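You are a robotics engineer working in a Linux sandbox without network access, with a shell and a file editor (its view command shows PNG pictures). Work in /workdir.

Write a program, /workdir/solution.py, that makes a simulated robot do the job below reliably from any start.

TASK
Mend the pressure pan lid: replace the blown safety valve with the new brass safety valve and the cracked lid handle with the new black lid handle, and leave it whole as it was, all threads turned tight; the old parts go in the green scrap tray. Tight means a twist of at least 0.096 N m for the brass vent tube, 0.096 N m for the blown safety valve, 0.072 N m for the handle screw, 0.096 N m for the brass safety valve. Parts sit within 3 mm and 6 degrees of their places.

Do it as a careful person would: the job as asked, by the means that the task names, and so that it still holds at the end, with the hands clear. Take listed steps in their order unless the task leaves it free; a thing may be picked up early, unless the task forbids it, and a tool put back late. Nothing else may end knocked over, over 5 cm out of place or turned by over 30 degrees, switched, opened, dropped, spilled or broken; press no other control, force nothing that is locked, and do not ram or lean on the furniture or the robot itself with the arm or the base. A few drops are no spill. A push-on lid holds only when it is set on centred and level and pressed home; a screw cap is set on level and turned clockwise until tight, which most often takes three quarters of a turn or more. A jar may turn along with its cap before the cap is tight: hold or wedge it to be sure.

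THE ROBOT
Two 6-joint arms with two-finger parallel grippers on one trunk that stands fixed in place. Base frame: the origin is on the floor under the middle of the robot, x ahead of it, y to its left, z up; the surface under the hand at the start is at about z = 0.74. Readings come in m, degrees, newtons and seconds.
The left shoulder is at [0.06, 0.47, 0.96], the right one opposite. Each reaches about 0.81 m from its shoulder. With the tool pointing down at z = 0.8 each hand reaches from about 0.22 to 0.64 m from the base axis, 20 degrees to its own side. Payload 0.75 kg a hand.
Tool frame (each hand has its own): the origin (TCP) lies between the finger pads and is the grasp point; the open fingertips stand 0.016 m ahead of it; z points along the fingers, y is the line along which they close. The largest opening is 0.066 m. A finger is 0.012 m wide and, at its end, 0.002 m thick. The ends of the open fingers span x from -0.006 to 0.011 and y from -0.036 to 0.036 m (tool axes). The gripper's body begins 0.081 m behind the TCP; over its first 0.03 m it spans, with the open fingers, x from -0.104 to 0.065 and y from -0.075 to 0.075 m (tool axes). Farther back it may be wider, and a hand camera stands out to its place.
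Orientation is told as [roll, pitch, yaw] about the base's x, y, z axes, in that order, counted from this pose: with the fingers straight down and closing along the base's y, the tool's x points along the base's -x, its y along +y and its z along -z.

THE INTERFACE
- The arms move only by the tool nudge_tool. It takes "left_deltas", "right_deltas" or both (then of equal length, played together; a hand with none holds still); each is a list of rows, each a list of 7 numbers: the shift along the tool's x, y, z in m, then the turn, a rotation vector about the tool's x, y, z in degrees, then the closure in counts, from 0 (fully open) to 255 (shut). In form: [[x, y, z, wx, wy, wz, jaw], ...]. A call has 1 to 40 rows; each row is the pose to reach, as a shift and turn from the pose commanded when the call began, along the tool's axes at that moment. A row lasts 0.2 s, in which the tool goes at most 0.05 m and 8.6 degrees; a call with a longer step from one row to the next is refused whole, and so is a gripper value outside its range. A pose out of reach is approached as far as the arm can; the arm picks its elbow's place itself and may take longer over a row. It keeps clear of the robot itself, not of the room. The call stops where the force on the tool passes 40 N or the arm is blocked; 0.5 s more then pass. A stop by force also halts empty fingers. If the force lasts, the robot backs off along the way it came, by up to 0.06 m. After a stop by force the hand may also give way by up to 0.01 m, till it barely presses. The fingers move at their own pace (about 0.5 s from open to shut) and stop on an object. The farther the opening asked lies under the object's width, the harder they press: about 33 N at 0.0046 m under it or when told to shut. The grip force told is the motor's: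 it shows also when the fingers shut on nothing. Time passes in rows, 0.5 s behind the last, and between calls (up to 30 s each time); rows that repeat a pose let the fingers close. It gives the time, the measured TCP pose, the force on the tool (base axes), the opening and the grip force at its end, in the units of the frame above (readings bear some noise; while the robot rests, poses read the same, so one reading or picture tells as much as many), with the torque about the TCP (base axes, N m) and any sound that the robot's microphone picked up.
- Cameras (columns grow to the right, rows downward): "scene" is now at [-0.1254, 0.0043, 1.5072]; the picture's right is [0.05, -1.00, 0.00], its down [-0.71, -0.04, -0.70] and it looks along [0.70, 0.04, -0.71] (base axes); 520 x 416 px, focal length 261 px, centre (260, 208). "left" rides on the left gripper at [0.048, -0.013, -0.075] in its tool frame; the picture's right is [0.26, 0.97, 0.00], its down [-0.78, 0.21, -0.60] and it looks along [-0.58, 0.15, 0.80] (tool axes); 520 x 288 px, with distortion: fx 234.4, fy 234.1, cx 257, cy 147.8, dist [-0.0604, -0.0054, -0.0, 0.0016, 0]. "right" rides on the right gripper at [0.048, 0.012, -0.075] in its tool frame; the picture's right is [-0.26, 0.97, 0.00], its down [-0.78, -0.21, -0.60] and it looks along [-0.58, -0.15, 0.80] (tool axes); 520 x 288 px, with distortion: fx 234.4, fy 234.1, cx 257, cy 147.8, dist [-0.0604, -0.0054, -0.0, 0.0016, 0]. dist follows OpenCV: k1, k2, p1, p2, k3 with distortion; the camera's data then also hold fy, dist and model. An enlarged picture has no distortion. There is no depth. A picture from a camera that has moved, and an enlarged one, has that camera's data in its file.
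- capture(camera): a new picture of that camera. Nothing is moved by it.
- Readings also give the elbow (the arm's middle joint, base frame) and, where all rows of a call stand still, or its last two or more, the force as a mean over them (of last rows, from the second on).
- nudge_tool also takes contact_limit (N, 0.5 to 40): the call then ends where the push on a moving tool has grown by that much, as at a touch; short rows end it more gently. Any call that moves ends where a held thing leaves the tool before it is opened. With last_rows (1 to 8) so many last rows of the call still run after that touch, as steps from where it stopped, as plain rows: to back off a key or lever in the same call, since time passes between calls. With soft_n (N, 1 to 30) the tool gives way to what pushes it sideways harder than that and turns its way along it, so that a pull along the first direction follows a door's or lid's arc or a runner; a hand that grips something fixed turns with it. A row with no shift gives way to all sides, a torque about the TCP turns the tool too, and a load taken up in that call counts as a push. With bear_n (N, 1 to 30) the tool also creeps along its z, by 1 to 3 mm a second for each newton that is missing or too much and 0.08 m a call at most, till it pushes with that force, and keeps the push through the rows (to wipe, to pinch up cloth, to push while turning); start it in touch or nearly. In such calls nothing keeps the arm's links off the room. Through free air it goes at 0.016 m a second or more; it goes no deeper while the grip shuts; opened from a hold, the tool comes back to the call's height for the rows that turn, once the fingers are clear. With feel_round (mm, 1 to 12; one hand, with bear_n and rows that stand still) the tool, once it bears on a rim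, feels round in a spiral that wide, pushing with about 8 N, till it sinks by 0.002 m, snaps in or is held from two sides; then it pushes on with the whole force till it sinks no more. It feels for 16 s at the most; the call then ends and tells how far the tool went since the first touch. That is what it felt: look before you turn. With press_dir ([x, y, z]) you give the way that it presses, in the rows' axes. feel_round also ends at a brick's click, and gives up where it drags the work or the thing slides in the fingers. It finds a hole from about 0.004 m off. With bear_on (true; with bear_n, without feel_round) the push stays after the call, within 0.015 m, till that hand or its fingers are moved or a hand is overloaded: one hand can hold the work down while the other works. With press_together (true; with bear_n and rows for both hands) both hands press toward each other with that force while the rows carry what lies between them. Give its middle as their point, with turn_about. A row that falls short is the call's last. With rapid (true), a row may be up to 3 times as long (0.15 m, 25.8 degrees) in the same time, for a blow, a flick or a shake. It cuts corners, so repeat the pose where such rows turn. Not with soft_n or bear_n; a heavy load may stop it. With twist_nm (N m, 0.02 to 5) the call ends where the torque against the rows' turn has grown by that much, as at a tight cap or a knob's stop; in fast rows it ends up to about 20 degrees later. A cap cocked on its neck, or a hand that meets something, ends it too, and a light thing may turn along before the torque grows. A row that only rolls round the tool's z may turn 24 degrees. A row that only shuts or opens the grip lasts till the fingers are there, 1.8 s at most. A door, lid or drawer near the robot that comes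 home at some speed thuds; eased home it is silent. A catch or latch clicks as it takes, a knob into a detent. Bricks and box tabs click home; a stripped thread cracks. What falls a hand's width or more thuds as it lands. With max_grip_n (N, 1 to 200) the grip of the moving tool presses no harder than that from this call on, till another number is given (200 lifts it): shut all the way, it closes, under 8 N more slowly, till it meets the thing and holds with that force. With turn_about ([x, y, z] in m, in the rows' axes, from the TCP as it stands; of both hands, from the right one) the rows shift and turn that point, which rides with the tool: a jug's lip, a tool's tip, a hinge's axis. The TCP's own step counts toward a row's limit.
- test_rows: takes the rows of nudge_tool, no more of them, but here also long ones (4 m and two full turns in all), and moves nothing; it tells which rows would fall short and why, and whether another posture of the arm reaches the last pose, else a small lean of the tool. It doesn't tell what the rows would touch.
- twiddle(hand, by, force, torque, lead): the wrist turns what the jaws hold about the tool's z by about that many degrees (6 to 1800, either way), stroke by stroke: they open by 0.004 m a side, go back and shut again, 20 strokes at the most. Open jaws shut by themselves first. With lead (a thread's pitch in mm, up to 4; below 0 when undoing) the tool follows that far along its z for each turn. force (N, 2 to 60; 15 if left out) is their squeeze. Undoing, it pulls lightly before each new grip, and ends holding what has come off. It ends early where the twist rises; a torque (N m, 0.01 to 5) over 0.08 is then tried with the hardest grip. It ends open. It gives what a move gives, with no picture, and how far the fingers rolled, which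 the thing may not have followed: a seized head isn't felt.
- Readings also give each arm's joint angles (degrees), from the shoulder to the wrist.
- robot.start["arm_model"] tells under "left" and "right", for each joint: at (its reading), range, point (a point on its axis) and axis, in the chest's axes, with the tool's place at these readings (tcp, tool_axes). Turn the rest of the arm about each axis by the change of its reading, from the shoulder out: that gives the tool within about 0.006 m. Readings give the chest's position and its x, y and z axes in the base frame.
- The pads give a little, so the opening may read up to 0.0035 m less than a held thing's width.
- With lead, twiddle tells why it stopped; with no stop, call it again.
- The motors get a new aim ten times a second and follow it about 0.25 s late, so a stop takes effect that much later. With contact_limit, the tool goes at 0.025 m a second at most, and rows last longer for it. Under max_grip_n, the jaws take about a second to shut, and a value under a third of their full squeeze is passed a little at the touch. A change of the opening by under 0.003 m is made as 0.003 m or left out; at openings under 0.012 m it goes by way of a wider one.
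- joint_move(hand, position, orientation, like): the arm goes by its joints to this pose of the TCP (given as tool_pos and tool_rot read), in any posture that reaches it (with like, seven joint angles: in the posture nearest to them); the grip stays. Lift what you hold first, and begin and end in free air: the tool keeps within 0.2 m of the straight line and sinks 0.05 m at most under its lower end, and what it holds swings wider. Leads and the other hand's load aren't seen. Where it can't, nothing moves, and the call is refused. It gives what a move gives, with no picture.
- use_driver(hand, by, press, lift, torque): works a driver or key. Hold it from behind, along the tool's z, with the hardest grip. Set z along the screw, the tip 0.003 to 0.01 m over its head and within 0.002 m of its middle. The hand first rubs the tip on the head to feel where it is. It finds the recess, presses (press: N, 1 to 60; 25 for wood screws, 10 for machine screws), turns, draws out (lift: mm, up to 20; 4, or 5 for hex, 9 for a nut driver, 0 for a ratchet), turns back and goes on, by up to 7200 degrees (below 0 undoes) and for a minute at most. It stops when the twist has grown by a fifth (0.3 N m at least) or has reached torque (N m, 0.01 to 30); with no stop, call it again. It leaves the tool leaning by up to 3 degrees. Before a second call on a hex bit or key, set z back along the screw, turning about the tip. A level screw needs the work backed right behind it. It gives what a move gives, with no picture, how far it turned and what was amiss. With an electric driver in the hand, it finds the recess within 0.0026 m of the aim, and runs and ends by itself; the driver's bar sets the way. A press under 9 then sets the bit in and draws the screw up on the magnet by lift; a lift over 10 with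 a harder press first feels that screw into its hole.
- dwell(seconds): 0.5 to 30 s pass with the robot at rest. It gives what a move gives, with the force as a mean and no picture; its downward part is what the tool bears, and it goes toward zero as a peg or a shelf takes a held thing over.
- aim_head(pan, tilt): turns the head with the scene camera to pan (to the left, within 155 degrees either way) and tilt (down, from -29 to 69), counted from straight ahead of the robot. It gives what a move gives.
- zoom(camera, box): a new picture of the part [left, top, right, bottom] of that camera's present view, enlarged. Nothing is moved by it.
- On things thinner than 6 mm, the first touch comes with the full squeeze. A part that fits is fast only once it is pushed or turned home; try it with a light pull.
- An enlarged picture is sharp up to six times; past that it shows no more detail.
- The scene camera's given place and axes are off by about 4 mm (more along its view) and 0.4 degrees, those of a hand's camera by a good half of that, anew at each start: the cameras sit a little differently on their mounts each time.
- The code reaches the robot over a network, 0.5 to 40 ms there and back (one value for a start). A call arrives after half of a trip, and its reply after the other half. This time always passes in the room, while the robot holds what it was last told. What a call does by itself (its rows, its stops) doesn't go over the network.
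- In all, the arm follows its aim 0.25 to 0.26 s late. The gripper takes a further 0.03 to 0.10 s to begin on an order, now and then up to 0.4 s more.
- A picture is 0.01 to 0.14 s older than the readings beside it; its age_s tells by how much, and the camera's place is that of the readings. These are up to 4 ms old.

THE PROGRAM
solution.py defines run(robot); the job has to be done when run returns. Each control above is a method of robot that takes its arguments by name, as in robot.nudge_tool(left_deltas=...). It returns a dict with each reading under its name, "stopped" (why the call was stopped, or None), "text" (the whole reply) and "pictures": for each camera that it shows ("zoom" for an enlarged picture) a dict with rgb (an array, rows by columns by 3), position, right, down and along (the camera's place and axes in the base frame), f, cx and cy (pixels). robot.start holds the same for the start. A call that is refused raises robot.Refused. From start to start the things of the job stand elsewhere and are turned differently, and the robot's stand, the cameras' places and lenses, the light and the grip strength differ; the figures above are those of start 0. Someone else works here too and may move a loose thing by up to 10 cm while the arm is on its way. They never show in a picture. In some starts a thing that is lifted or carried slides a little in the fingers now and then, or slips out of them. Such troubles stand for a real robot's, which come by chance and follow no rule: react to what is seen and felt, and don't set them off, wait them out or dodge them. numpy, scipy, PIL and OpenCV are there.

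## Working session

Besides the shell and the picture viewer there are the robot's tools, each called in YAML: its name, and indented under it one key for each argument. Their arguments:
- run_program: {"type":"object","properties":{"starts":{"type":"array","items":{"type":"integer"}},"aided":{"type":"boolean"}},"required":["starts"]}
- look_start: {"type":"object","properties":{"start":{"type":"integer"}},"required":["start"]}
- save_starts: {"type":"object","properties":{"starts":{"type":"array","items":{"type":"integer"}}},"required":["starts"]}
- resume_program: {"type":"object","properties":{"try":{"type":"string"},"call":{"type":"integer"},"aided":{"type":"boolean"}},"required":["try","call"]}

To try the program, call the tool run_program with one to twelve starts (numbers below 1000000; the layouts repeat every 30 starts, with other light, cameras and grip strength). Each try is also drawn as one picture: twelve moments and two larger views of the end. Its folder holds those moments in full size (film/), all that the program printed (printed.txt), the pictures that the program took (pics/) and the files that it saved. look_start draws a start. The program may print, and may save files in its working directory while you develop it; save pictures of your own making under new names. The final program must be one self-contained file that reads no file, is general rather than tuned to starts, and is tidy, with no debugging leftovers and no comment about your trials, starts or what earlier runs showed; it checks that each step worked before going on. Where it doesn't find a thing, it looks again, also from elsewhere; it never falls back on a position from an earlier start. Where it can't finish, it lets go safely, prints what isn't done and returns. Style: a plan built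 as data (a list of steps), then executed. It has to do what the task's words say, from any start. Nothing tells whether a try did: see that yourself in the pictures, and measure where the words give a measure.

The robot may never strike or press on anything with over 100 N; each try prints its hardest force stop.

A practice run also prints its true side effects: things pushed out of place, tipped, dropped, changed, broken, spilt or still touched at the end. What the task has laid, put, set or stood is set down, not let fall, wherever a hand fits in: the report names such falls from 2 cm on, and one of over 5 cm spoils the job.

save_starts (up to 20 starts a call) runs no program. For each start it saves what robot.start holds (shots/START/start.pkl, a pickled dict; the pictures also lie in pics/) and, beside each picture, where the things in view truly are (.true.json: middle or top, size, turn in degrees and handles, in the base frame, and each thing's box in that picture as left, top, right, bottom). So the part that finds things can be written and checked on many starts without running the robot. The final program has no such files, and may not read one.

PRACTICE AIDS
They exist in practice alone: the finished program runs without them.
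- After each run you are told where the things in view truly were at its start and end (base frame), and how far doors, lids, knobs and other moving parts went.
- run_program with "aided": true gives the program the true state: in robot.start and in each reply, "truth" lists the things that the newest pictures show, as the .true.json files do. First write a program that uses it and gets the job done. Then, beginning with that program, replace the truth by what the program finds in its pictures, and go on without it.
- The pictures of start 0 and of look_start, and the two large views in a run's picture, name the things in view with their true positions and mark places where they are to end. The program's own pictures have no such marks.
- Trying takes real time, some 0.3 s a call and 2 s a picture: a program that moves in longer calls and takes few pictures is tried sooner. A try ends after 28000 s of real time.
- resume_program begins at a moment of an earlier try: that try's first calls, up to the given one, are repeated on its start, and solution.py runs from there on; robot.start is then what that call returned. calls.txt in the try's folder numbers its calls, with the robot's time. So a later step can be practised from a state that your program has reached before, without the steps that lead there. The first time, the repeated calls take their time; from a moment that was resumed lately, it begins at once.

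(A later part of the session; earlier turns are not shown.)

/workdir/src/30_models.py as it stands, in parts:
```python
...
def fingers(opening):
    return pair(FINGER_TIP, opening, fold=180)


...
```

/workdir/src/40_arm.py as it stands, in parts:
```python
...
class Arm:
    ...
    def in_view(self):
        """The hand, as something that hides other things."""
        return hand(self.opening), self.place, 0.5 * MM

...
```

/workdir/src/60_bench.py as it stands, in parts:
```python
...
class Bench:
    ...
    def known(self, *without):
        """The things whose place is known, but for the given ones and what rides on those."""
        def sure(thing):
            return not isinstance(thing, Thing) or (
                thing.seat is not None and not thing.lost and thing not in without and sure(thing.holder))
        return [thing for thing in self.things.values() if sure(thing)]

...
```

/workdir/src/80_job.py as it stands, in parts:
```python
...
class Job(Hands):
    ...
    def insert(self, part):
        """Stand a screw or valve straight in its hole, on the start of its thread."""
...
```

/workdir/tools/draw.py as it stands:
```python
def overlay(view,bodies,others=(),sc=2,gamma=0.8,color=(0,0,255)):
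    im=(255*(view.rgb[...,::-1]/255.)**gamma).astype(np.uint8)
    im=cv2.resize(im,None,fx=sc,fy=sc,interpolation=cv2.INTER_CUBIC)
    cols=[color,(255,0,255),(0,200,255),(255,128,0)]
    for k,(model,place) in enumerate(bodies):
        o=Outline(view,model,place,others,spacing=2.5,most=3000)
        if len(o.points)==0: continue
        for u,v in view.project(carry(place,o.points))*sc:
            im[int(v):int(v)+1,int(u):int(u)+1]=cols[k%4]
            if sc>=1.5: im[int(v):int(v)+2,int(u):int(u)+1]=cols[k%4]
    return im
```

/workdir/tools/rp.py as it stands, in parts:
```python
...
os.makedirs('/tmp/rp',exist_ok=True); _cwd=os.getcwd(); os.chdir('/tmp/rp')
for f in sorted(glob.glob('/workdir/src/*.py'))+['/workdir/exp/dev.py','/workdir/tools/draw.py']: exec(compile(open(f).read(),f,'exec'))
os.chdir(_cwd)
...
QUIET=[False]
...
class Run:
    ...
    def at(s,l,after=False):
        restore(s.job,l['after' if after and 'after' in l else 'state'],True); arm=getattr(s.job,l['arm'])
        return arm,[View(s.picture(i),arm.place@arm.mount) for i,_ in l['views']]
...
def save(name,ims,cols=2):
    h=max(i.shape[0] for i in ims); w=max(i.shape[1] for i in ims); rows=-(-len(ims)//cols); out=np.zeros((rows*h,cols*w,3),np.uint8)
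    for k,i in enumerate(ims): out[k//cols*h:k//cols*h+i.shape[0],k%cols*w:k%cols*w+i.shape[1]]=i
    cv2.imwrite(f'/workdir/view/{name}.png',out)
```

```bash
cd /workdir; for s in 35 45 46 77; do echo "== $s"; awk '/STEP 15 /,/STEP 17 /' runs/035_start$s/log.txt | grep 'STEP\|sunk\|learnt\|PLUGGED\|>>>\|PUT\|TAKE\|STOPPED\|SET DOWN\|STRAIGHT' | cut -c1-170; done
```

```text
== 35
#1133 STEP 15 stand the inner screw in its hole t 1973.2 real 3804
#1138  TAKE left inner screw cost 1.1 lean 2 open 23 tip [-2.8  0.  -0.7] q [ -6.  20. 124.  -1.  35.  18.]
#1161  PUT left inner screw lid [86.   0.  56.8] -90 cost 1.0 lean 4 open 23 q [42. 40. 79.  2. 58. 44.]
#1173   sunk to 10.2 aside [ 0.1 -0.2] holes [[-0.2, 0.3], [0.3, -1.1]]
#1176   sunk to 2.3 aside [ 3.2 -2.5] holes [[-0.2, 0.3], [0.3, -1.1]]
#1184   sunk to 2.4 aside [-0.2  0.1] holes [[-0.2, 0.3], [0.3, -1.1]]
#1195   sunk to 2.2 aside [ 0.2 -0.9] holes [[-0.2, 0.3], [0.3, -1.1]]
#1203   sunk to 0.5 aside [0.5 0.2] holes [[-0.2, 0.3], [0.3, -1.1]]
#1203   PLUGGED inner screw 35 0.5
#1208 STEP 16 stand the outer screw in its hole t 2065.9 real 3998
#1208  TAKE left guard cost 0.5 lean 0 open 48 tip [124.5   0.   57. ] q [ 46.  46.  66.  -3.  67. -33.]
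#1246   STRAIGHTENED guard 38 0.5
#1253  TAKE left outer screw cost 1.8 lean 2 open 23 tip [ 5. -0. -2.] q [ -6.  25. 116.  -0.  38.  77.]
#1276  PUT left outer screw lid [110.    0.   56.8] 180 cost 0.7 lean 3 open 23 q [ 44.  43.  73.  -0.  64. 136.]
#1296   sunk to 11.1 aside [-1.2  1.5] holes [[0.0, 0.5], [-0.4, 0.6]]
#1299   sunk to 2.9 aside [-0.5 -0.2] holes [[0.0, 0.5], [-0.4, 0.6]]
#1309   sunk to 0.6 aside [-0.2  0.2] holes [[0.0, 0.5], [-0.4, 0.6]]
#1309   PLUGGED outer screw 24 0.6
#1314 STEP 17 screw the outer screw in t 2195.4 real 4199
== 45
#986 STEP 15 stand the inner screw in its hole t 1631.5 real 3013
#991  TAKE left inner screw cost 1.0 lean 2 open 23 tip [-2.4  1.4 -0.7] q [ -7.  25. 116.   6.  40.  52.]
#1008  PUT left inner screw lid [86.   0.  56.8] 30 cost 1.5 lean 5 open 23 q [ 40.  40.  78.   3.  57. 103.]
#1028   sunk to 10.8 aside [ 0.5 -1.3] holes [[0.1, 0.6], [-0.1, -0.1]]
#1031   sunk to 10.8 aside [ 5.5 -6.1] holes [[0.1, 0.6], [-0.1, -0.1]]
#1041   sunk to 12.6 aside [0.3 0.8] holes [[0.7, -0.3], [-0.8, 0.5]]
#1043   learnt [-0.1  0.   0.3] height 12.9
#1058   sunk to 13.3 aside [ 0.2 -1.3] holes [[0.6, -0.2], [-1.0, 0.2]]
#1060   learnt [-0.1  0.   0.3] height 13.2
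#1068   sunk to 13.1 aside [-0.9  0.9] holes [[0.4, 0.1], [-1.3, 0.4]]
#1070   learnt [-0.1  0.1  0.4] height 13.1
#1083   sunk to 13.0 aside [2.4 0.5] holes [[0.0, 0.2], [-1.6, 0.5]]
#1085   learnt [-0.2  0.1  0.6] height 13.0
#1090 >>> Setback in 'stand the inner screw in its hole': the inner screw does not go into its place
#1093  PUT left inner screw repair tray [-70.4   0.   22. ] -90 cost 0.9 lean 4 open 23 q [ -9.  24. 118.   9.  36.  47.]
#1115   sunk to 12.4 aside [-1.6 -0.4] holes [[0.0, 0.0]]
#1118   sunk to 0.4 aside [-1.4 -0. ] holes [[0.0, 0.0]]
#1118   PLUGGED inner screw 17 0.4
#1123   SET DOWN inner screw 33 repair tray False
#1126 STEP 15 stand the inner screw in its hole t 1808.2 real 3477
#1126  TAKE left guard cost 0.7 lean 7 open 48 tip [120.3   0.   56.7] q [41. 45. 68. 12. 67. 91.]
#1179   STRAIGHTENED guard 53 1.3
#1186  TAKE left inner screw cost 1.0 lean 2 open 23 tip [-2.4  1.4 -0.7] q [ -7.  25. 115.   5.  42.  51.]
#1199  PUT left inner screw lid [86.   0.  56.8] 0 cost 0.4 lean 2 open 23 q [39. 44. 71.  6. 64. 72.]
#1214   sunk to 12.8 aside [ 1.6 -0.8] holes [[-0.0, 0.4], [0.4, 0.5]]
#1216   learnt [-0.1  0.   0.2] height 13.0
#1230   sunk to 9.7 aside [-0.4  1.2] holes [[0.1, 0.3], [0.5, 0.2]]
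#1233   sunk to -0.3 aside [0.6 0.8] holes [[0.1, 0.3], [0.5, 0.2]]
#1233   PLUGGED inner screw 27 -0.3
#1238 STEP 16 stand the outer screw in its hole t 1939.2 real 3692
#1243  TAKE left outer screw cost 2.9 lean 7 open 23 tip [ 2.7  1.5 -0.3] q [ -5.  27. 111.  -0.  36.  29.]
#1259  PUT left outer screw lid [110.    0.   56.8] -30 cost 3.5 lean 6 open 23 q [ 41.  44.  70.  10.  64. -79.]
#1281   sunk to 11.0 aside [-1.2  2.2] holes [[-0.2, 0.1], [0.7, 0.5]]
#1284   sunk to 2.7 aside [-1.3  1.9] holes [[-0.2, 0.1], [0.7, 0.5]]
#1295   sunk to 1.9 aside [-1.1  0.4] holes [[-0.2, 0.1], [0.7, 0.5]]
#1305   sunk to 0.2 aside [-0.5 -0.3] holes [[-0.2, 0.1], [0.7, 0.5]]
#1305   PLUGGED outer screw 36 0.2
#1310 STEP 17 screw the outer screw in t 2031.8 real 3876
== 46
#934 STEP 15 stand the inner screw in its hole t 1541.6 real 2732
#939  TAKE left inner screw cost 0.9 lean 1 open 23 tip [ 2.8 -0.  -0.7] q [  3.  17. 130.  -2.  34. -28.]
#963  PUT left inner screw lid [86.   0.  56.8] 90 cost 0.1 lean 2 open 23 q [47. 43. 73. -1. 66. 19.]
#983   sunk to 11.1 aside [-3.1  1.2] holes [[0.4, 0.1], [-0.8, 0.1]]
#986   sunk to 10.9 aside [ 0.6 -3.4] holes [[0.4, 0.1], [-0.8, 0.1]]
#1004   sunk to 12.0 aside [-1.   0.9] holes [[0.3, -0.2], [-1.1, -0.7]]
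#1006   learnt [0. 0. 0.] height 12.1
#1012 >>> Setback in 'stand the inner screw in its hole': the inner screw does not go into its place
#1015  PUT left inner screw repair tray [-70.4   0.   22. ] -60 cost 0.7 lean 6 open 23 q [ -1.  16. 133.  10.  29. -73.]
#1032   sunk to 11.8 aside [-1.1  0.4] holes [[0.0, 0.0]]
#1035   sunk to 0.4 aside [-0.7  1.2] holes [[0.0, 0.0]]
#1035   PLUGGED inner screw 12 0.4
#1040   SET DOWN inner screw 28 repair tray False
#1043 STEP 15 stand the inner screw in its hole t 1671.0 real 2943
#1043  TAKE left guard cost 0.1 lean 0 open 48 tip [124.5   0.   57. ] q [ 52.  43.  72.  -1.  66. -63.]
#1073   STRAIGHTENED guard 30 0.4
#1080  TAKE left inner screw cost 0.9 lean 2 open 23 tip [ 1.4  2.4 -0.7] q [  2.  18. 129.  -1.  35.   2.]
#1097  PUT left inner screw lid [86.   0.  56.8] 60 cost 0.2 lean 2 open 23 q [47. 43. 73. -2. 66. 50.]
#1113   sunk to 9.9 aside [-1.5  1. ] holes [[-0.0, 0.3], [0.2, -0.3]]
#1116   sunk to 1.9 aside [-0.9 -0.1] holes [[-0.0, 0.3], [0.2, -0.3]]
#1124   sunk to 0.3 aside [-0.1  0.6] holes [[-0.0, 0.3], [0.2, -0.3]]
#1124   PLUGGED inner screw 19 0.3
#1129 STEP 16 stand the outer screw in its hole t 1765.9 real 3094
#1134  TAKE left outer screw cost 1.9 lean 2 open 23 tip [ 2.5  4.3 -0.5] q [  1.  23. 120.   0.  39.  28.]
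#1147  PUT left outer screw lid [110.    0.   56.8] 120 cost 0.7 lean 2 open 23 q [ 49.  42.  74.   0.  64. 110.]
#1178   sunk to 11.2 aside [ 0.7 -1.3] holes [[0.7, 0.6], [0.7, -0.5]]
#1181   sunk to 10.9 aside [ 9.6 -7.6] holes [[0.7, 0.6], [0.7, -0.5]]
#1201   sunk to 12.7 aside [ 0.7 -0.8] holes [[0.8, 0.3], [-0.6, -0.2]]
#1203   learnt [-0.1  0.   0.3] height 12.9
#1212   sunk to 13.2 aside [-0.3  0. ] holes [[0.8, 0.1], [-0.6, -0.3]]
#1214   learnt [-0.1  0.   0.2] height 13.3
#1234   sunk to 14.1 aside [ 1.1 -1.3] holes [[0.8, -0.2], [-0.7, -0.6]]
#1236   learnt [ 0. -0. -0.] height 13.4
#1245   sunk to 13.6 aside [ 1.  -0.5] holes [[0.8, -0.2], [-0.6, -0.6]]
#1247   learnt [ 0.1 -0.  -0.2] height 13.4
#1256   sunk to 14.0 aside [ 2.  -3.2] holes [[0.8, -0.2], [-0.7, -0.7]]
#1258   learnt [ 0.2 -0.1 -0.4] height 13.4
#1266   sunk to 13.9 aside [ 1.7 -3.2] holes [[0.7, -0.2], [-0.7, -0.7]]
#1268   learnt [ 0.3 -0.1 -0.6] height 13.4
#1283   sunk to 13.7 aside [ 1.1 -0.6] holes [[0.9, -0.2], [-0.6, -0.7]]
#1285   learnt [ 0.3 -0.1 -0.7] height 13.3
#1294   sunk to 13.4 aside [ 0.8 -2. ] holes [[0.8, -0.2], [-0.6, -0.7]]
#1296   learnt [ 0.3 -0.1 -0.7] height 13.2
#1297 >>> Setback in 'stand the outer screw in its hole': the outer screw does not go into its place
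#1300  PUT left outer screw repair tray [-70.4   0.   22. ] 0 cost 0.6 lean 7 open 23 q [ -3.  18. 130.  10.  34.  45.]
#1317   sunk to 11.6 aside [-2.2 -0.1] holes [[0.0, 0.0]]
#1320   sunk to 0.9 aside [-2.9  0.6] holes [[0.0, 0.0]]
#1320   PLUGGED outer screw 12 0.9
#1325   SET DOWN outer screw 28 repair tray False
#1328 STEP 16 stand the outer screw in its hole t 2021.2 real 3750
#1328  TAKE left guard cost 0.1 lean 0 open 48 tip [124.5   0.   57. ] q [ 52.  43.  73.  -2.  65. -66.]
#1376   STRAIGHTENED guard 48 0.4
#1383  TAKE left outer screw cost 2.7 lean 7 open 23 tip [ 0.   3.1 -0.3] q [  6.  17. 130. -13.  35. 105.]
#1399  PUT left outer screw lid [110.    0.   56.8] -90 cost 1.9 lean 6 open 23 q [ 48.  39.  80.   4.  57. -73.]
#1422   sunk to 10.2 aside [0.6 0.6] holes [[0.2, 0.3], [-0.2, -0.5]]
#1425   sunk to 2.7 aside [ 3.1 -2.4] holes [[0.2, 0.3], [-0.2, -0.5]]
#1436   sunk to 0.2 aside [0.3 0.1] holes [[0.2, 0.3], [-0.2, -0.5]]
#1436   PLUGGED outer screw 25 0.2
#1441 STEP 17 screw the outer screw in t 2167.8 real 3986
== 77
#1302 STEP 15 stand the inner screw in its hole t 2170.1 real 4000
#1307  TAKE left inner screw cost 1.1 lean 2 open 23 tip [ 2.4 -1.4 -0.7] q [ 12.  22. 122.  -2.  37.  11.]
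#1327  PUT left inner screw lid [86.   0.  56.8] 60 cost 1.1 lean 4 open 23 q [ 56.  46.  68.  -8.  67. -12.]
#1338   sunk to 7.7 aside [-1.1  0.7] holes [[-0.5, 0.5], [-0.3, -0.4]]
#1341   sunk to 1.8 aside [ 0.7 -1.3] holes [[-0.5, 0.5], [-0.3, -0.4]]
#1345   sunk to 1.9 aside [-0.3  1.7] holes [[-0.5, 0.5], [-0.3, -0.4]]
#1350   sunk to -0.7 aside [-0.1 -0.1] holes [[-0.5, 0.5], [-0.3, -0.4]]
#1350   PLUGGED inner screw 16 -0.7
#1355 STEP 16 stand the outer screw in its hole t 2235.2 real 4109
#1360  TAKE left outer screw cost 2.0 lean 9 open 23 tip [ 2.2  1.2 -1. ] q [  8.  30. 108.   3.  51.  34.]
#1379  PUT left outer screw lid [110.    0.   56.8] 150 cost 1.0 lean 8 open 23 q [ 54.  43.  74.   2.  58. 132.]
#1400   sunk to 10.2 aside [-1.   0.9] holes [[0.1, 0.2], [-0.0, -0.3]]
#1403   sunk to -0.0 aside [-0.6  0.5] holes [[0.1, 0.2], [-0.0, -0.3]]
#1403   PLUGGED outer screw 15 -0.0
#1408 STEP 17 screw the outer screw in t 2300.7 real 4196
```

```bash
cd /workdir; cat > /tmp/w/v2.py <<'E'
import sys; sys.path.insert(0,'/workdir/tools')
from rp import *
QUIET[0]=True
ims=[]
for spec in sys.argv[2:]:
    name,ns=spec.split(':'); R=Run(name)
    for n in ns.split(','):
        ls=[l for l in R.looks if l['n']==int(n)]
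        l=ls[-1]; arm,views=R.at(l,True); v=min(views,key=lambda v:-v.f if hasattr(v,'f') else 0)
        bodies=[(t.kind.model,t.place) for t in R.job.known()]
        im=overlay(v,bodies+[(fingers(arm.opening),arm.place)],[arm.in_view()],float(sys.argv[1]))
        cv2.putText(im,f'{name} {n}',(5,15),0,0.5,(0,255,255),1); ims.append(im)
save('v2',ims,3)
E
python3 /tmp/w/v2.py 1.2 035_start46:1176,1203,1214,1236,1247,1285 035_start45:1026,1043,1060,1070,1085,1216 2>&1 | tail -5; awk '/STEP 16 /,/Setback/' runs/035_start46/log.txt | sed -n 1,110p | cut -c1-170 | tail -75
```

```text
Traceback (most recent call last):
  File "/tmp/w/v2.py", line 9, in <module>
    l=ls[-1]; arm,views=R.at(l,True); v=min(views,key=lambda v:-v.f if hasattr(v,'f') else 0)
      ~~^^^^
IndexError: list index out of range
#1181     sink 2 left 10.9 xyz [400.7  69.5 790.1] F [-5.9  6.   3.9]
#1181   sunk to 10.9 aside [ 9.6 -7.6] holes [[0.7, 0.6], [0.7, -0.5]]
#1182     plumb off 7.6 F [ 1.3 -2.2 -4.5]
#1186     settle 4 [ 1.9 -1.6  3.4 -0.4 -0.5 -0.2]
#1188   sight l lid 0.36 n1012 w0 [ 0.5  0.  -0.   0.   0.  -0.4] offs [-0.2  0.  -0.5  1.5 -0.1 -0.7] at 444 173 y-119.0 TRUE 439 165 760 y-119 t0 2.6s
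#1188   refit l outer screw 0.92 n232 w0 moved [-0.4  0.6 -0.3 -6.1 -3.6 -0. ] on left [ 4.5  0.3 12.7] y-119 t7 TRUE 388 82 804 y-136 t8
#1190     settle 2 [-0.2  0.4  1.1 -0.4 -0.1 -0.1]
#1192   sight l lid 0.40 n837 w0 [-0.8  0.3  0.2  0.   0.  -0.4] offs [-0.1  0.1 -0.5  1.5 -0.1 -0.6] at 445 173 y-119.3 TRUE 439 165 760 y-119 t0 2.4s
#1192   refit l outer screw 0.86 n239 w0 moved [ 0.1  0.  -0.2 -0.2  0.2  0. ] on left [ 4.6  0.3 12.5] y-119 t0 TRUE 390 78 806 y-136 t1
#1199     line_up 7 [-0.7  0.5 -3.2 -0.4  0.  -0.5]
#1201     sink 2 left 2.7 xyz [392.1  76.4 791.9] F [-0.8  1.   4. ]
#1201   sunk to 12.7 aside [ 0.7 -0.8] holes [[0.8, 0.3], [-0.6, -0.2]]
#1203   sight l lid 0.40 n862 w0 [ 0.1 -0.   0.   0.   0.  -0.3] offs [-0.2  0.1 -0.5  1.6 -0.  -0.6] at 446 173 y-119.6 TRUE 439 165 760 y-119 t0 3.3s
#1203   refit l outer screw 0.88 n222 w0 moved [ 0.1 -0.1  0.1  1.   0.9 -0. ] on left [ 4.6  0.3 12.6] y-119 t0 TRUE 391 79 803 y-136 t1
#1203   learnt [-0.1  0.   0.3] height 12.9
#1204     plumb off -0.3 F [ 2.1 -2.8 -3.7]
#1207     settle 3 [ 0.6 -1.  -0.2  0.5 -0.1 -0. ]
#1209   sight l lid 0.41 n953 w0 [-0.1 -0.1 -0.3 -0.   0.  -0.2] offs [-0.2  0.1 -0.5  1.6 -0.  -0.6] at 446 173 y-119.7 TRUE 439 165 760 y-119 t0 4.7s
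#1209   refit l outer screw 0.90 n237 w0 moved [-0.2  0.   0.1 -0.2 -1.4 -0. ] on left [ 4.5  0.3 12.7] y-119 t0 TRUE 390 81 807 y-137 t1
#1210     line_up 1 [-1.   0.7 -4.3 -0.2  0.9  0.1]
#1212     sink 2 left 3.2 xyz [390.9  77.2 792.3] F [-3.1  3.5  6.1]
#1212   sunk to 13.2 aside [-0.3  0. ] holes [[0.8, 0.1], [-0.6, -0.3]]
#1214   sight l lid 0.40 n840 w0 [-0.2  0.  -0.1  0.   0.  -0.1] offs [-0.2  0.1 -0.6  1.6 -0.  -0.5] at 446 173 y-119.8 TRUE 439 165 760 y-119 t0 2.3s
#1214   refit l outer screw 0.87 n220 w0 moved [ 0.2 -0.  -0.   0.5  1.6 -0. ] on left [ 4.6  0.3 12.6] y-119 t0 TRUE 390 80 803 y-137 t1
#1214   learnt [-0.1  0.   0.2] height 13.3
#1215     plumb off -3.1 F [ 3.2 -3.9 -4.7]
#1216     plumb off -2.6 F [ 4.7 -3.7 -4.9]
#1217     plumb off -2.6 F [ 2.5 -3.7 -3.4]
#1220     settle 3 [ 0.1  0.2  0.1  0.6  0.1 -0.1]
#1222   sight l lid 0.43 n932 w0 [ 0.  -0.3 -0.1 -0.   0.  -0.1] offs [-0.2  0.1 -0.6  1.6 -0.  -0.5] at 446 173 y-119.9 TRUE 439 165 760 y-119 t0 3.4s
#1222   refit l outer screw 0.84 n240 w0 moved [ 0.1  0.4 -0.2 -3.4  0.4 -0. ] on left [ 4.7  0.5 12.5] y-119 t3 TRUE 391 80 806 y-137 t2
#1223     settle 1 [ 0.3  0.1  0.4 -0.2 -0.5 -0.1]
#1225   sight l lid 0.42 n949 w0 [-0.3 -0.2 -0.2 -0.   0.  -0.1] offs [-0.2  0.1 -0.6  1.6 -0.  -0.5] at 446 173 y-119.9 TRUE 439 165 760 y-119 t0 2.3s
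#1225   refit l outer screw 0.74 n242 w0 moved [ 0.4  0.1 -0.3 -1.1  1.9 -0. ] on left [ 4.9  0.4 12.2] y-119 t2 TRUE 391 80 806 y-137 t4
#1232     line_up 7 [-1.2  1.4 -4.3  1.  -1.6 -0.1]
#1234     sink 2 left 4.1 xyz [392.3  76.3 793. ] F [-5.2  6.6  6.1]
#1234   sunk to 14.1 aside [ 1.1 -1.3] holes [[0.8, -0.2], [-0.7, -0.6]]
#1236   sight l lid 0.42 n952 w0 [-0.  -0.  -0.4 -0.   0.  -0. ] offs [-0.2  0.1 -0.6  1.6 -0.  -0.5] at 446 173 y-120.0 TRUE 439 165 760 y-119 t0 1.7s
#1236   refit l outer screw 0.85 n233 w0 moved [-0.8 -0.4  0.8  4.7 -3.7  0. ] on left [ 4.4  0.3 12.9] y-119 t4 TRUE 393 79 803 y-137 t5
#1236   learnt [ 0. -0. -0.] height 13.4
#1237     plumb off 0.3 F [ 6.  -7.2 -3.1]
#1238     settle 1 [ 0.7  0.1 -0.2 -0.1  0.6  0.2]
#1240   sight l lid 0.42 n862 w0 [-0.  -0.  -0.2  0.   0.  -0.2] offs [-0.2  0.1 -0.6  1.6  0.  -0.5] at 446 173 y-120.1 TRUE 439 165 760 y-119 t0 3.9s
#1240   refit l outer screw 0.88 n245 w0 moved [ 0.1 -0.  -0.3 -0.2 -0.1 -0. ] on left [ 4.5  0.3 12.7] y-119 t0 TRUE 389 80 806 y-138 t1
#1243     line_up 3 [-0.8  1.  -4.6  0.1  0.9  0.2]
#1245     sink 2 left 3.6 xyz [392.3  77.1 792.3] F [-2.4  3.5  7.7]
#1245   sunk to 13.6 aside [ 1.  -0.5] holes [[0.8, -0.2], [-0.6, -0.6]]
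#1247   sight l lid 0.43 n864 w0 [ 0.1  0.3 -0.2  0.   0.  -0.1] offs [-0.2  0.  -0.6  1.7  0.  -0.5] at 447 172 y-120.2 TRUE 439 165 760 y-119 t0 1.6s
#1247   refit l outer screw 0.85 n234 w0 moved [-0.1 -0.   0.2  0.5 -0.1 -0. ] on left [ 4.4  0.3 12.9] y-119 t1 TRUE 391 80 803 y-138 t2
#1247   learnt [ 0.1 -0.  -0.2] height 13.4
#1248     plumb off -3.6 F [ 0.  -0.2 -5.6]
#1249     plumb off 0.3 F [ 7.3 -8.  -3.3]
#1250     settle 1 [ 0.4 -0.6 -0.9  0.2  0.4 -0.2]
#1252   sight l lid 0.44 n867 w0 [-0.2 -0.2  0.1  0.   0.   0. ] offs [-0.2  0.1 -0.6  1.7  0.1 -0.5] at 447 173 y-120.2 TRUE 439 165 760 y-119 t0 2.7s
#1252   refit l outer screw 0.83 n238 w0 moved [ 0.2  0.  -0.3 -0.8  0.6 -0. ] on left [ 4.6  0.3 12.5] y-119 t0 TRUE 390 80 807 y-138 t1
#1254     line_up 2 [-0.8  1.  -4.4  0.7 -0.4  0. ]
#1256     sink 2 left 4.0 xyz [393.3  74.4 792.5] F [-0.1 -0.4  8.1]
#1256   sunk to 14.0 aside [ 2.  -3.2] holes [[0.8, -0.2], [-0.7, -0.7]]
#1258   sight l lid 0.43 n850 w0 [ 0.1 -0.1 -0.   0.   0.  -0. ] offs [-0.2  0.1 -0.7  1.7  0.1 -0.5] at 446 173 y-120.2 TRUE 439 165 760 y-119 t0 1.7s
#1258   refit l outer screw 0.86 n238 w0 moved [-0.3 -0.1  0.4  0.9 -0.8  0. ] on left [ 4.4  0.3 12.9] y-119 t1 TRUE 392 77 803 y-138 t1
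#1258   learnt [ 0.2 -0.1 -0.4] height 13.4
#1259     plumb off -2.2 F [-0.1 -0.7 -4.8]
#1260     plumb off 0.1 F [ 8.2 -8.1 -2. ]
#1261     settle 1 [ 0.1  0.6 -0.8  0.4  0.5  0. ]
#1263   sight l lid 0.42 n846 w0 [ 0.2  0.1 -0.1  0.   0.  -0. ] offs [-0.2  0.1 -0.7  1.7  0.1 -0.5] at 446 172 y-120.2 TRUE 439 165 760 y-119 t0 2.4s
#1263   refit l outer screw 0.89 n242 w0 moved [ 0.1 -0.  -0.2 -0.1  0.2 -0. ] on left [ 4.5  0.3 12.7] y-119 t0 TRUE 390 80 807 y-138 t1
#1264     line_up 1 [-0.8  0.9 -5.3  1.   0.5 -0.1]
#1266     sink 2 left 3.9 xyz [392.9  74.1 792.3] F [-0.3 -0.3  5.7]
#1266   sunk to 13.9 aside [ 1.7 -3.2] holes [[0.7, -0.2], [-0.7, -0.7]]
#1268   sight l lid 0.46 n817 w0 [-0.2 -0.1  0.   0.   0.   0.1] offs [-0.2  0.1 -0.7  1.7  0.1 -0.5] at 446 173 y-120.1 TRUE 439 165 760 y-119 t0 2.1s
#1268   refit l outer screw 0.83 n239 w0 moved [-0.1 -0.   0.2  0.2 -0.3 -0. ] on left [ 4.4  0.3 12.8] y-119 t1 TRUE 392 77 803 y-138 t1
#1268   learnt [ 0.3 -0.1 -0.6] height 13.4
#1269     plumb off 1.2 F [ 1.8 -1.6 -3.9]
#1272     settle 3 [ 0.7 -1.2  0.8 -0.1  0.4 -0. ]
#1274   sight l lid 0.42 n872 w0 [ 0.2  0.1 -0.1  0.   0.   0. ] offs [-0.2  0.1 -0.7  1.7  0.1 -0.6] at 446 173 y-120.1 TRUE 439 165 760 y-119 t0 1.8s
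```

```bash
cd /workdir; python3 /tmp/w/v2.py 1.2 035_start46:1203,1214,1236,1247,1285,1006 035_start45:1043,1060,1070,1085,1216 2>&1 | tail -5; grep -n "FAIR" src/20_vision.py | head -3
```

```text
5:GOOD, FAIR = 0.55, 0.35
```

View /workdir/view/v2.png

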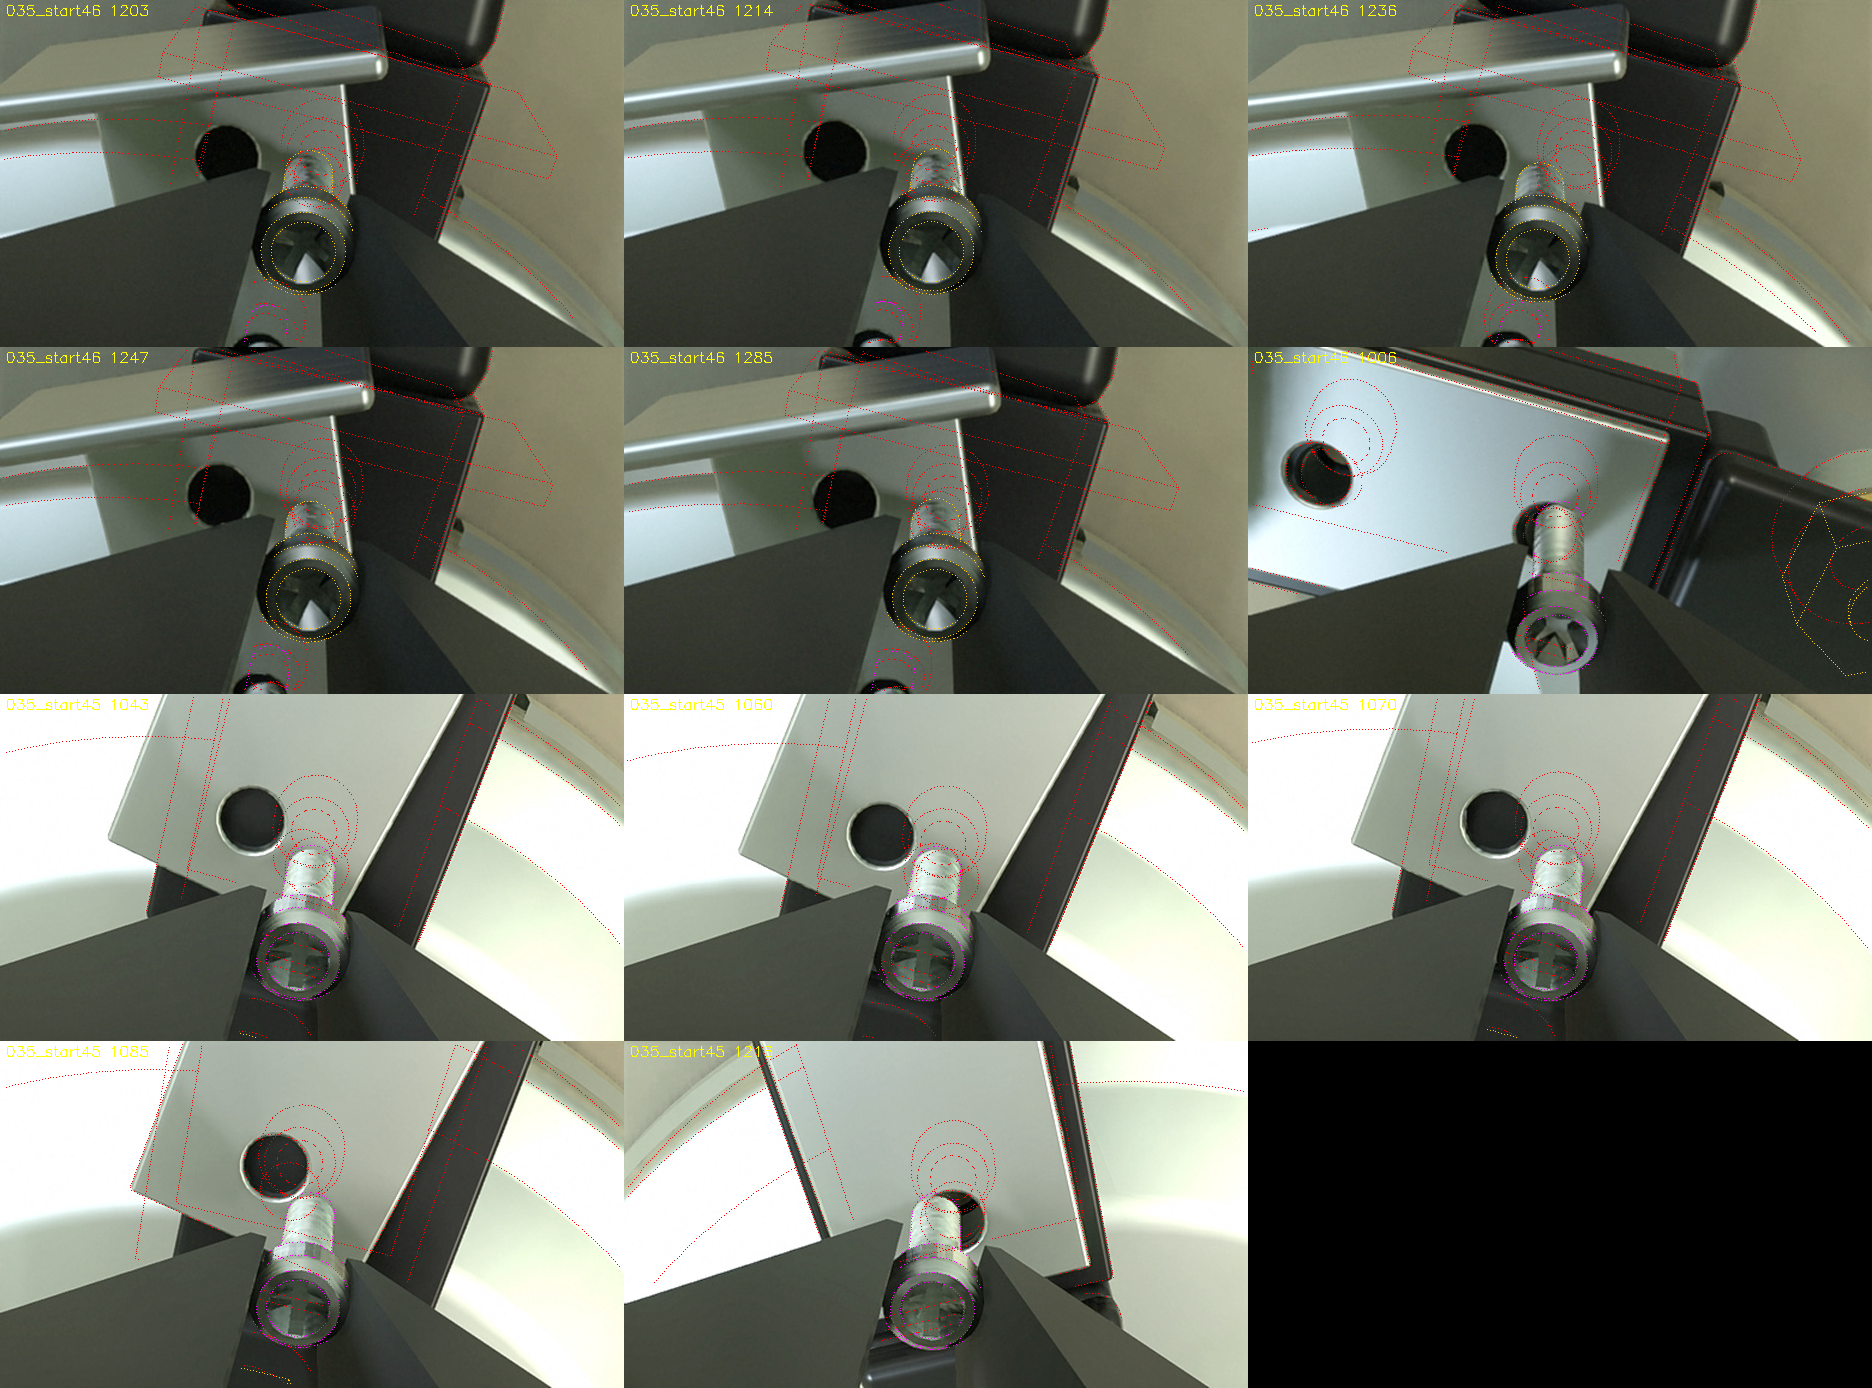

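```bash
cd /workdir; for s in 36 43; do echo "== $s"; awk '/STEP 15 /,/STEP 17 /' runs/035_start$s/log.txt | grep 'STEP\|sunk\|PLUGGED\|>>>\|PUT\|TAKE\|STOPPED\|SET DOWN\|STRAIGHT' | cut -c1-130; done
```

```text
== 36
#891 STEP 15 stand the inner screw in its hole t 1510.5 real 2752
#896  TAKE left inner screw cost 1.0 lean 1 open 23 tip [-1.4 -2.4 -0.7] q [ 20.  20. 124.   1.  37.  -3.]
#914  PUT left inner screw lid [86.   0.  56.8] -150 cost 0.9 lean 4 open 23 q [55. 43. 73. -3. 67. 19.]
#932   sunk to 8.7 aside [-1.3  1.2] holes [[-0.1, 0.4], [0.8, -0.7]]
#935   sunk to 2.7 aside [-0.4  0.9] holes [[-0.1, 0.4], [0.8, -0.7]]
#939   sunk to 1.2 aside [ 0.1 -0.5] holes [[-0.1, 0.4], [0.8, -0.7]]
#949   sunk to 2.2 aside [ 1.5 -1.8] holes [[-0.1, 0.4], [0.8, -0.7]]
#955   sunk to 0.2 aside [-0.4  0.2] holes [[-0.1, 0.4], [0.8, -0.7]]
#955   PLUGGED inner screw 33 0.2
#960 STEP 16 stand the outer screw in its hole t 1590.6 real 2900
#960  TAKE left guard cost 0.2 lean 0 open 48 tip [124.5   0.   57. ] q [ 58.  42.  74.   1.  64. -68.]
#990   STRAIGHTENED guard 30 1.1
#998  TAKE left outer screw cost 1.7 lean 2 open 23 tip [ 5. -0. -2.] q [ 15.  25. 115.   3.  41.  22.]
#1019  PUT left outer screw lid [110.    0.   56.8] 180 cost 0.7 lean 3 open 23 q [ 55.  41.  75.   4.  64. 105.]
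#1038   sunk to 10.7 aside [-1.  1.] holes [[0.2, -0.2], [0.1, 0.8]]
#1041   sunk to 1.4 aside [-1.   0.8] holes [[0.2, -0.2], [0.1, 0.8]]
#1050   sunk to 1.9 aside [0.5 0.2] holes [[0.2, -0.2], [0.1, 0.8]]
#1056   sunk to 0.6 aside [-1.6  0.3] holes [[0.2, -0.2], [0.1, 0.8]]
#1056   PLUGGED outer screw 27 0.6
#1061  TAKE left guard cost 0.2 lean 0 open 48 tip [124.5   0.   57. ] q [ 58.  41.  75.   1.  63. -68.]
#1107   STRAIGHTENED guard 46 0.6
#1109  TAKE left outer screw cost 1.6 lean 0 open 23 tip [ 5. -0. -2.] q [ 56.  41.  77.   1.  62. 107.]
#1132  PUT left outer screw lid [110.    0.   56.8] 180 cost 0.2 lean 1 open 23 q [ 56.  40.  78.   2.  61. 107.]
#1147   sunk to 11.4 aside [ 1.4 -0.4] holes [[1.0, 0.3], [0.5, 0.9]]
#1150   sunk to 11.1 aside [ 6.  -7.1] holes [[1.0, 0.3], [0.5, 0.9]]
#1166   sunk to 13.9 aside [0.2 1.9] holes [[0.5, 0.1], [-0.0, 1.1]]
#1184   sunk to 13.3 aside [-1.2  0.3] holes [[0.5, 0.1], [-0.9, 0.7]]
#1199   sunk to 13.7 aside [ 0.1 -0.8] holes [[0.6, 0.1], [-0.7, 0.9]]
#1214   sunk to 13.5 aside [1.  2.4] holes [[0.5, 0.1], [-0.8, 0.8]]
#1225   sunk to 13.2 aside [0.8 0.3] holes [[0.5, 0.1], [-0.5, 1.0]]
#1234   sunk to 13.3 aside [ 1.1 -2. ] holes [[0.5, 0.0], [-0.4, 1.4]]
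#1252   sunk to 13.8 aside [-0.8  0. ] holes [[0.4, -0.1], [-0.5, 1.0]]
#1271   sunk to 13.4 aside [-0.2 -0.8] holes [[0.4, -0.1], [-0.7, 0.6]]
#1274 >>> Setback in 'stand the outer screw in its hole': the outer screw does not go into its place
#1277  PUT left outer screw repair tray [-70.4   0.   22. ] 30 cost 0.2 lean 1 open 23 q [ 18.  20. 126.   3.  33.  54.]
#1298   sunk to 11.0 aside [-1.1  0.2] holes [[0.0, 0.0]]
#1299   sunk to -0.3 aside [-2.7  0.9] holes [[0.0, 0.0]]
#1299   PLUGGED outer screw 14 -0.3
#1304   SET DOWN outer screw 30 repair tray False
#1307 STEP 16 stand the outer screw in its hole t 2016.4 real 3848
#1307  TAKE left outer screw cost 2.7 lean 6 open 23 tip [ 2.7  1.5 -0.3] q [ 23.  19. 126.  -9.  35.  99.]
#1323  PUT left outer screw lid [110.    0.   56.8] -30 cost 2.7 lean 6 open 23 q [ 55.  40.  78.   8.  62. -78.]
#1343   sunk to 12.8 aside [-1.7  0.2] holes [[0.4, 0.2], [-1.8, 0.4]]
#1358   sunk to 12.5 aside [-1.1  0.2] holes [[0.4, 0.2], [-1.7, 0.6]]
#1368 >>> Setback in 'stand the outer screw in its hole': the outer screw does not go into its place
#1371  PUT left outer screw repair tray [-70.4   0.   22. ] -150 cost 0.6 lean 6 open 23 q [  16.   20.  124.   11.   37. -104.]
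#1387   sunk to 13.0 aside [ 0.8 -0.9] holes [[0.0, 0.0]]
#1390   sunk to 0.8 aside [ 1.9 -2.3] holes [[0.0, 0.0]]
#1390   PLUGGED outer screw 11 0.8
#1395   SET DOWN outer screw 27 repair tray False
#1398 STEP 16 stand the outer screw in its hole t 2131.8 real 4069
#1398  TAKE left guard cost 1.2 lean 15 open 48 tip [121.1   0.   56.6] q [52. 38. 83. 20. 56. 94.]
#1446   STRAIGHTENED guard 48 1.2
#1453  TAKE left outer screw cost 3.4 lean 17 open 23 tip [ 0.   2.1 -1.3] q [ 24.  28. 112.  -7.  55. -22.]
#1475  PUT left outer screw lid [110.    0.   56.8] 90 cost 4.1 lean 18 open 23 q [49. 42. 76. 22. 66. 90.]
#1495   sunk to 12.0 aside [-0.5  1.1] holes [[0.4, 0.2], [-0.4, 1.2]]
#1516   sunk to 12.4 aside [0.4 1.3] holes [[0.3, 0.2], [0.9, 0.4]]
#1526   sunk to 9.8 aside [0.1 0.8] holes [[0.2, -0.1], [0.9, 1.1]]
#1529   sunk to 2.7 aside [ 1.5 -1. ] holes [[0.2, -0.1], [0.9, 1.1]]
#1541   sunk to 2.5 aside [0.4 1.3] holes [[0.2, -0.1], [0.9, 1.1]]
#1547   sunk to 0.9 aside [ 0.5 -0.8] holes [[0.2, -0.1], [0.9, 1.1]]
#1547   PLUGGED outer screw 63 0.9
#1552 STEP 17 screw the outer screw in t 2309.9 real 4389
== 43
#956 STEP 15 stand the inner screw in its hole t 1566.6 real 2961
#961  TAKE left inner screw cost 1.0 lean 1 open 23 tip [-1.4  2.4 -0.7] q [  8.  20. 125.  -0.  34.   3.]
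#980  PUT left inner screw lid [86.   0.  56.8] 0 cost 0.8 lean 2 open 23 q [55. 47. 64. -1. 69. 52.]
#1002   sunk to 10.6 aside [-1.  -0.1] holes [[0.4, -0.4], [-0.0, -1.2]]
#1005   sunk to 1.9 aside [-1.1 -0.5] holes [[0.4, -0.4], [-0.0, -1.2]]
#1017   sunk to 1.9 aside [-0.5 -0.3] holes [[0.4, -0.4], [-0.0, -1.2]]
#1027   sunk to 1.6 aside [ 0.4 -0.4] holes [[0.4, -0.4], [-0.0, -1.2]]
#1037   sunk to 1.8 aside [1.2 0.1] holes [[0.4, -0.4], [-0.0, -1.2]]
#1046   sunk to 1.2 aside [-1.7  0.6] holes [[0.4, -0.4], [-0.0, -1.2]]
#1054   sunk to 0.5 aside [-0.2 -0.4] holes [[0.4, -0.4], [-0.0, -1.2]]
#1054   PLUGGED inner screw 66 0.5
#1059  TAKE left guard cost 0.8 lean 7 open 48 tip [125.3   0.   57.4] q [ 56.  46.  67.   8.  63. -70.]
#1096   STRAIGHTENED guard 37 1.1
#1098  TAKE left inner screw cost 0.5 lean 2 open 23 tip [ 2.8 -0.  -2.5] q [ 55.  44.  72.  -0.  61. -67.]
#1123  PUT left inner screw lid [86.   0.  56.8] 150 cost 4.4 lean 9 open 23 q [54. 40. 79.  2. 50. 82.]
#1145   sunk to 11.2 aside [-0.8  1.9] holes [[-0.0, -0.1], [-1.4, 0.3]]
#1148   sunk to 2.8 aside [-0.6  1.5] holes [[-0.0, -0.1], [-1.4, 0.3]]
#1154   sunk to 2.7 aside [ 0.7 -0.1] holes [[-0.0, -0.1], [-1.4, 0.3]]
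#1164   sunk to 2.7 aside [-0.9  0.4] holes [[-0.0, -0.1], [-1.4, 0.3]]
#1176   sunk to 2.6 aside [-0.6  0.7] holes [[-0.0, -0.1], [-1.4, 0.3]]
#1183   sunk to 2.7 aside [ 0.5 -0. ] holes [[-0.0, -0.1], [-1.4, 0.3]]
#1195   sunk to 2.9 aside [-0.2 -1.1] holes [[-0.0, -0.1], [-1.4, 0.3]]
#1195   PLUGGED inner screw 65 2.9
#1200  TAKE left guard cost 0.6 lean 7 open 48 tip [125.3   0.   57.4] q [ 56.  45.  69.   8.  63. -79.]
#1234   STRAIGHTENED guard 34 1.6
#1236  TAKE left guard cost 0.7 lean 7 open 48 tip [125.3   0.   57.4] q [ 56.  46.  67.   8.  62. -69.]
#1272   STRAIGHTENED guard 36 0.2
#1274  TAKE left inner screw cost 0.4 lean 2 open 23 tip [-2.4 -1.4 -2.5] q [ 54.  44.  71.   1.  62. -68.]
#1299  PUT left inner screw lid [86.   0.  56.8] 150 cost 0.1 lean 0 open 23 q [ 55.  45.  69.  -0.  64. -67.]
#1317   sunk to 9.5 aside [-1.   0.8] holes [[0.3, -0.5], [-1.0, -0.0]]
#1320   sunk to 2.2 aside [-1.3  1.5] holes [[0.3, -0.5], [-1.0, -0.0]]
#1330   sunk to 1.7 aside [ 1.  -1.2] holes [[0.3, -0.5], [-1.0, -0.0]]
#1340   sunk to 1.2 aside [-0.8 -0.6] holes [[0.3, -0.5], [-1.0, -0.0]]
#1350   sunk to 2.0 aside [0.4 0.8] holes [[0.3, -0.5], [-1.0, -0.0]]
#1362   sunk to 1.9 aside [0.  0.6] holes [[0.3, -0.5], [-1.0, -0.0]]
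#1374   sunk to 1.9 aside [-0.1 -0.8] holes [[0.3, -0.5], [-1.0, -0.0]]
#1374   PLUGGED inner screw 68 1.9
#1379 STEP 16 stand the outer screw in its hole t 2064.6 real 3994
#1384  TAKE left outer screw cost 2.1 lean 9 open 23 tip [-2.2 -1.2 -1. ] q [  5.  28. 110.   6.  48.  25.]
#1408  PUT left outer screw lid [110.    0.   56.8] -30 cost 1.1 lean 8 open 23 q [ 53.  45.  68.   8.  64. 109.]
#1430   sunk to 10.7 aside [0.1 0.8] holes [[-0.1, 0.2], [1.1, -0.3]]
#1433   sunk to 1.8 aside [ 1.1 -0.9] holes [[-0.1, 0.2], [1.1, -0.3]]
#1439   sunk to -0.9 aside [-0.5  0.3] holes [[-0.1, 0.2], [1.1, -0.3]]
#1439   PLUGGED outer screw 22 -0.9
#1444 STEP 17 screw the outer screw in t 2144.3 real 4106
```

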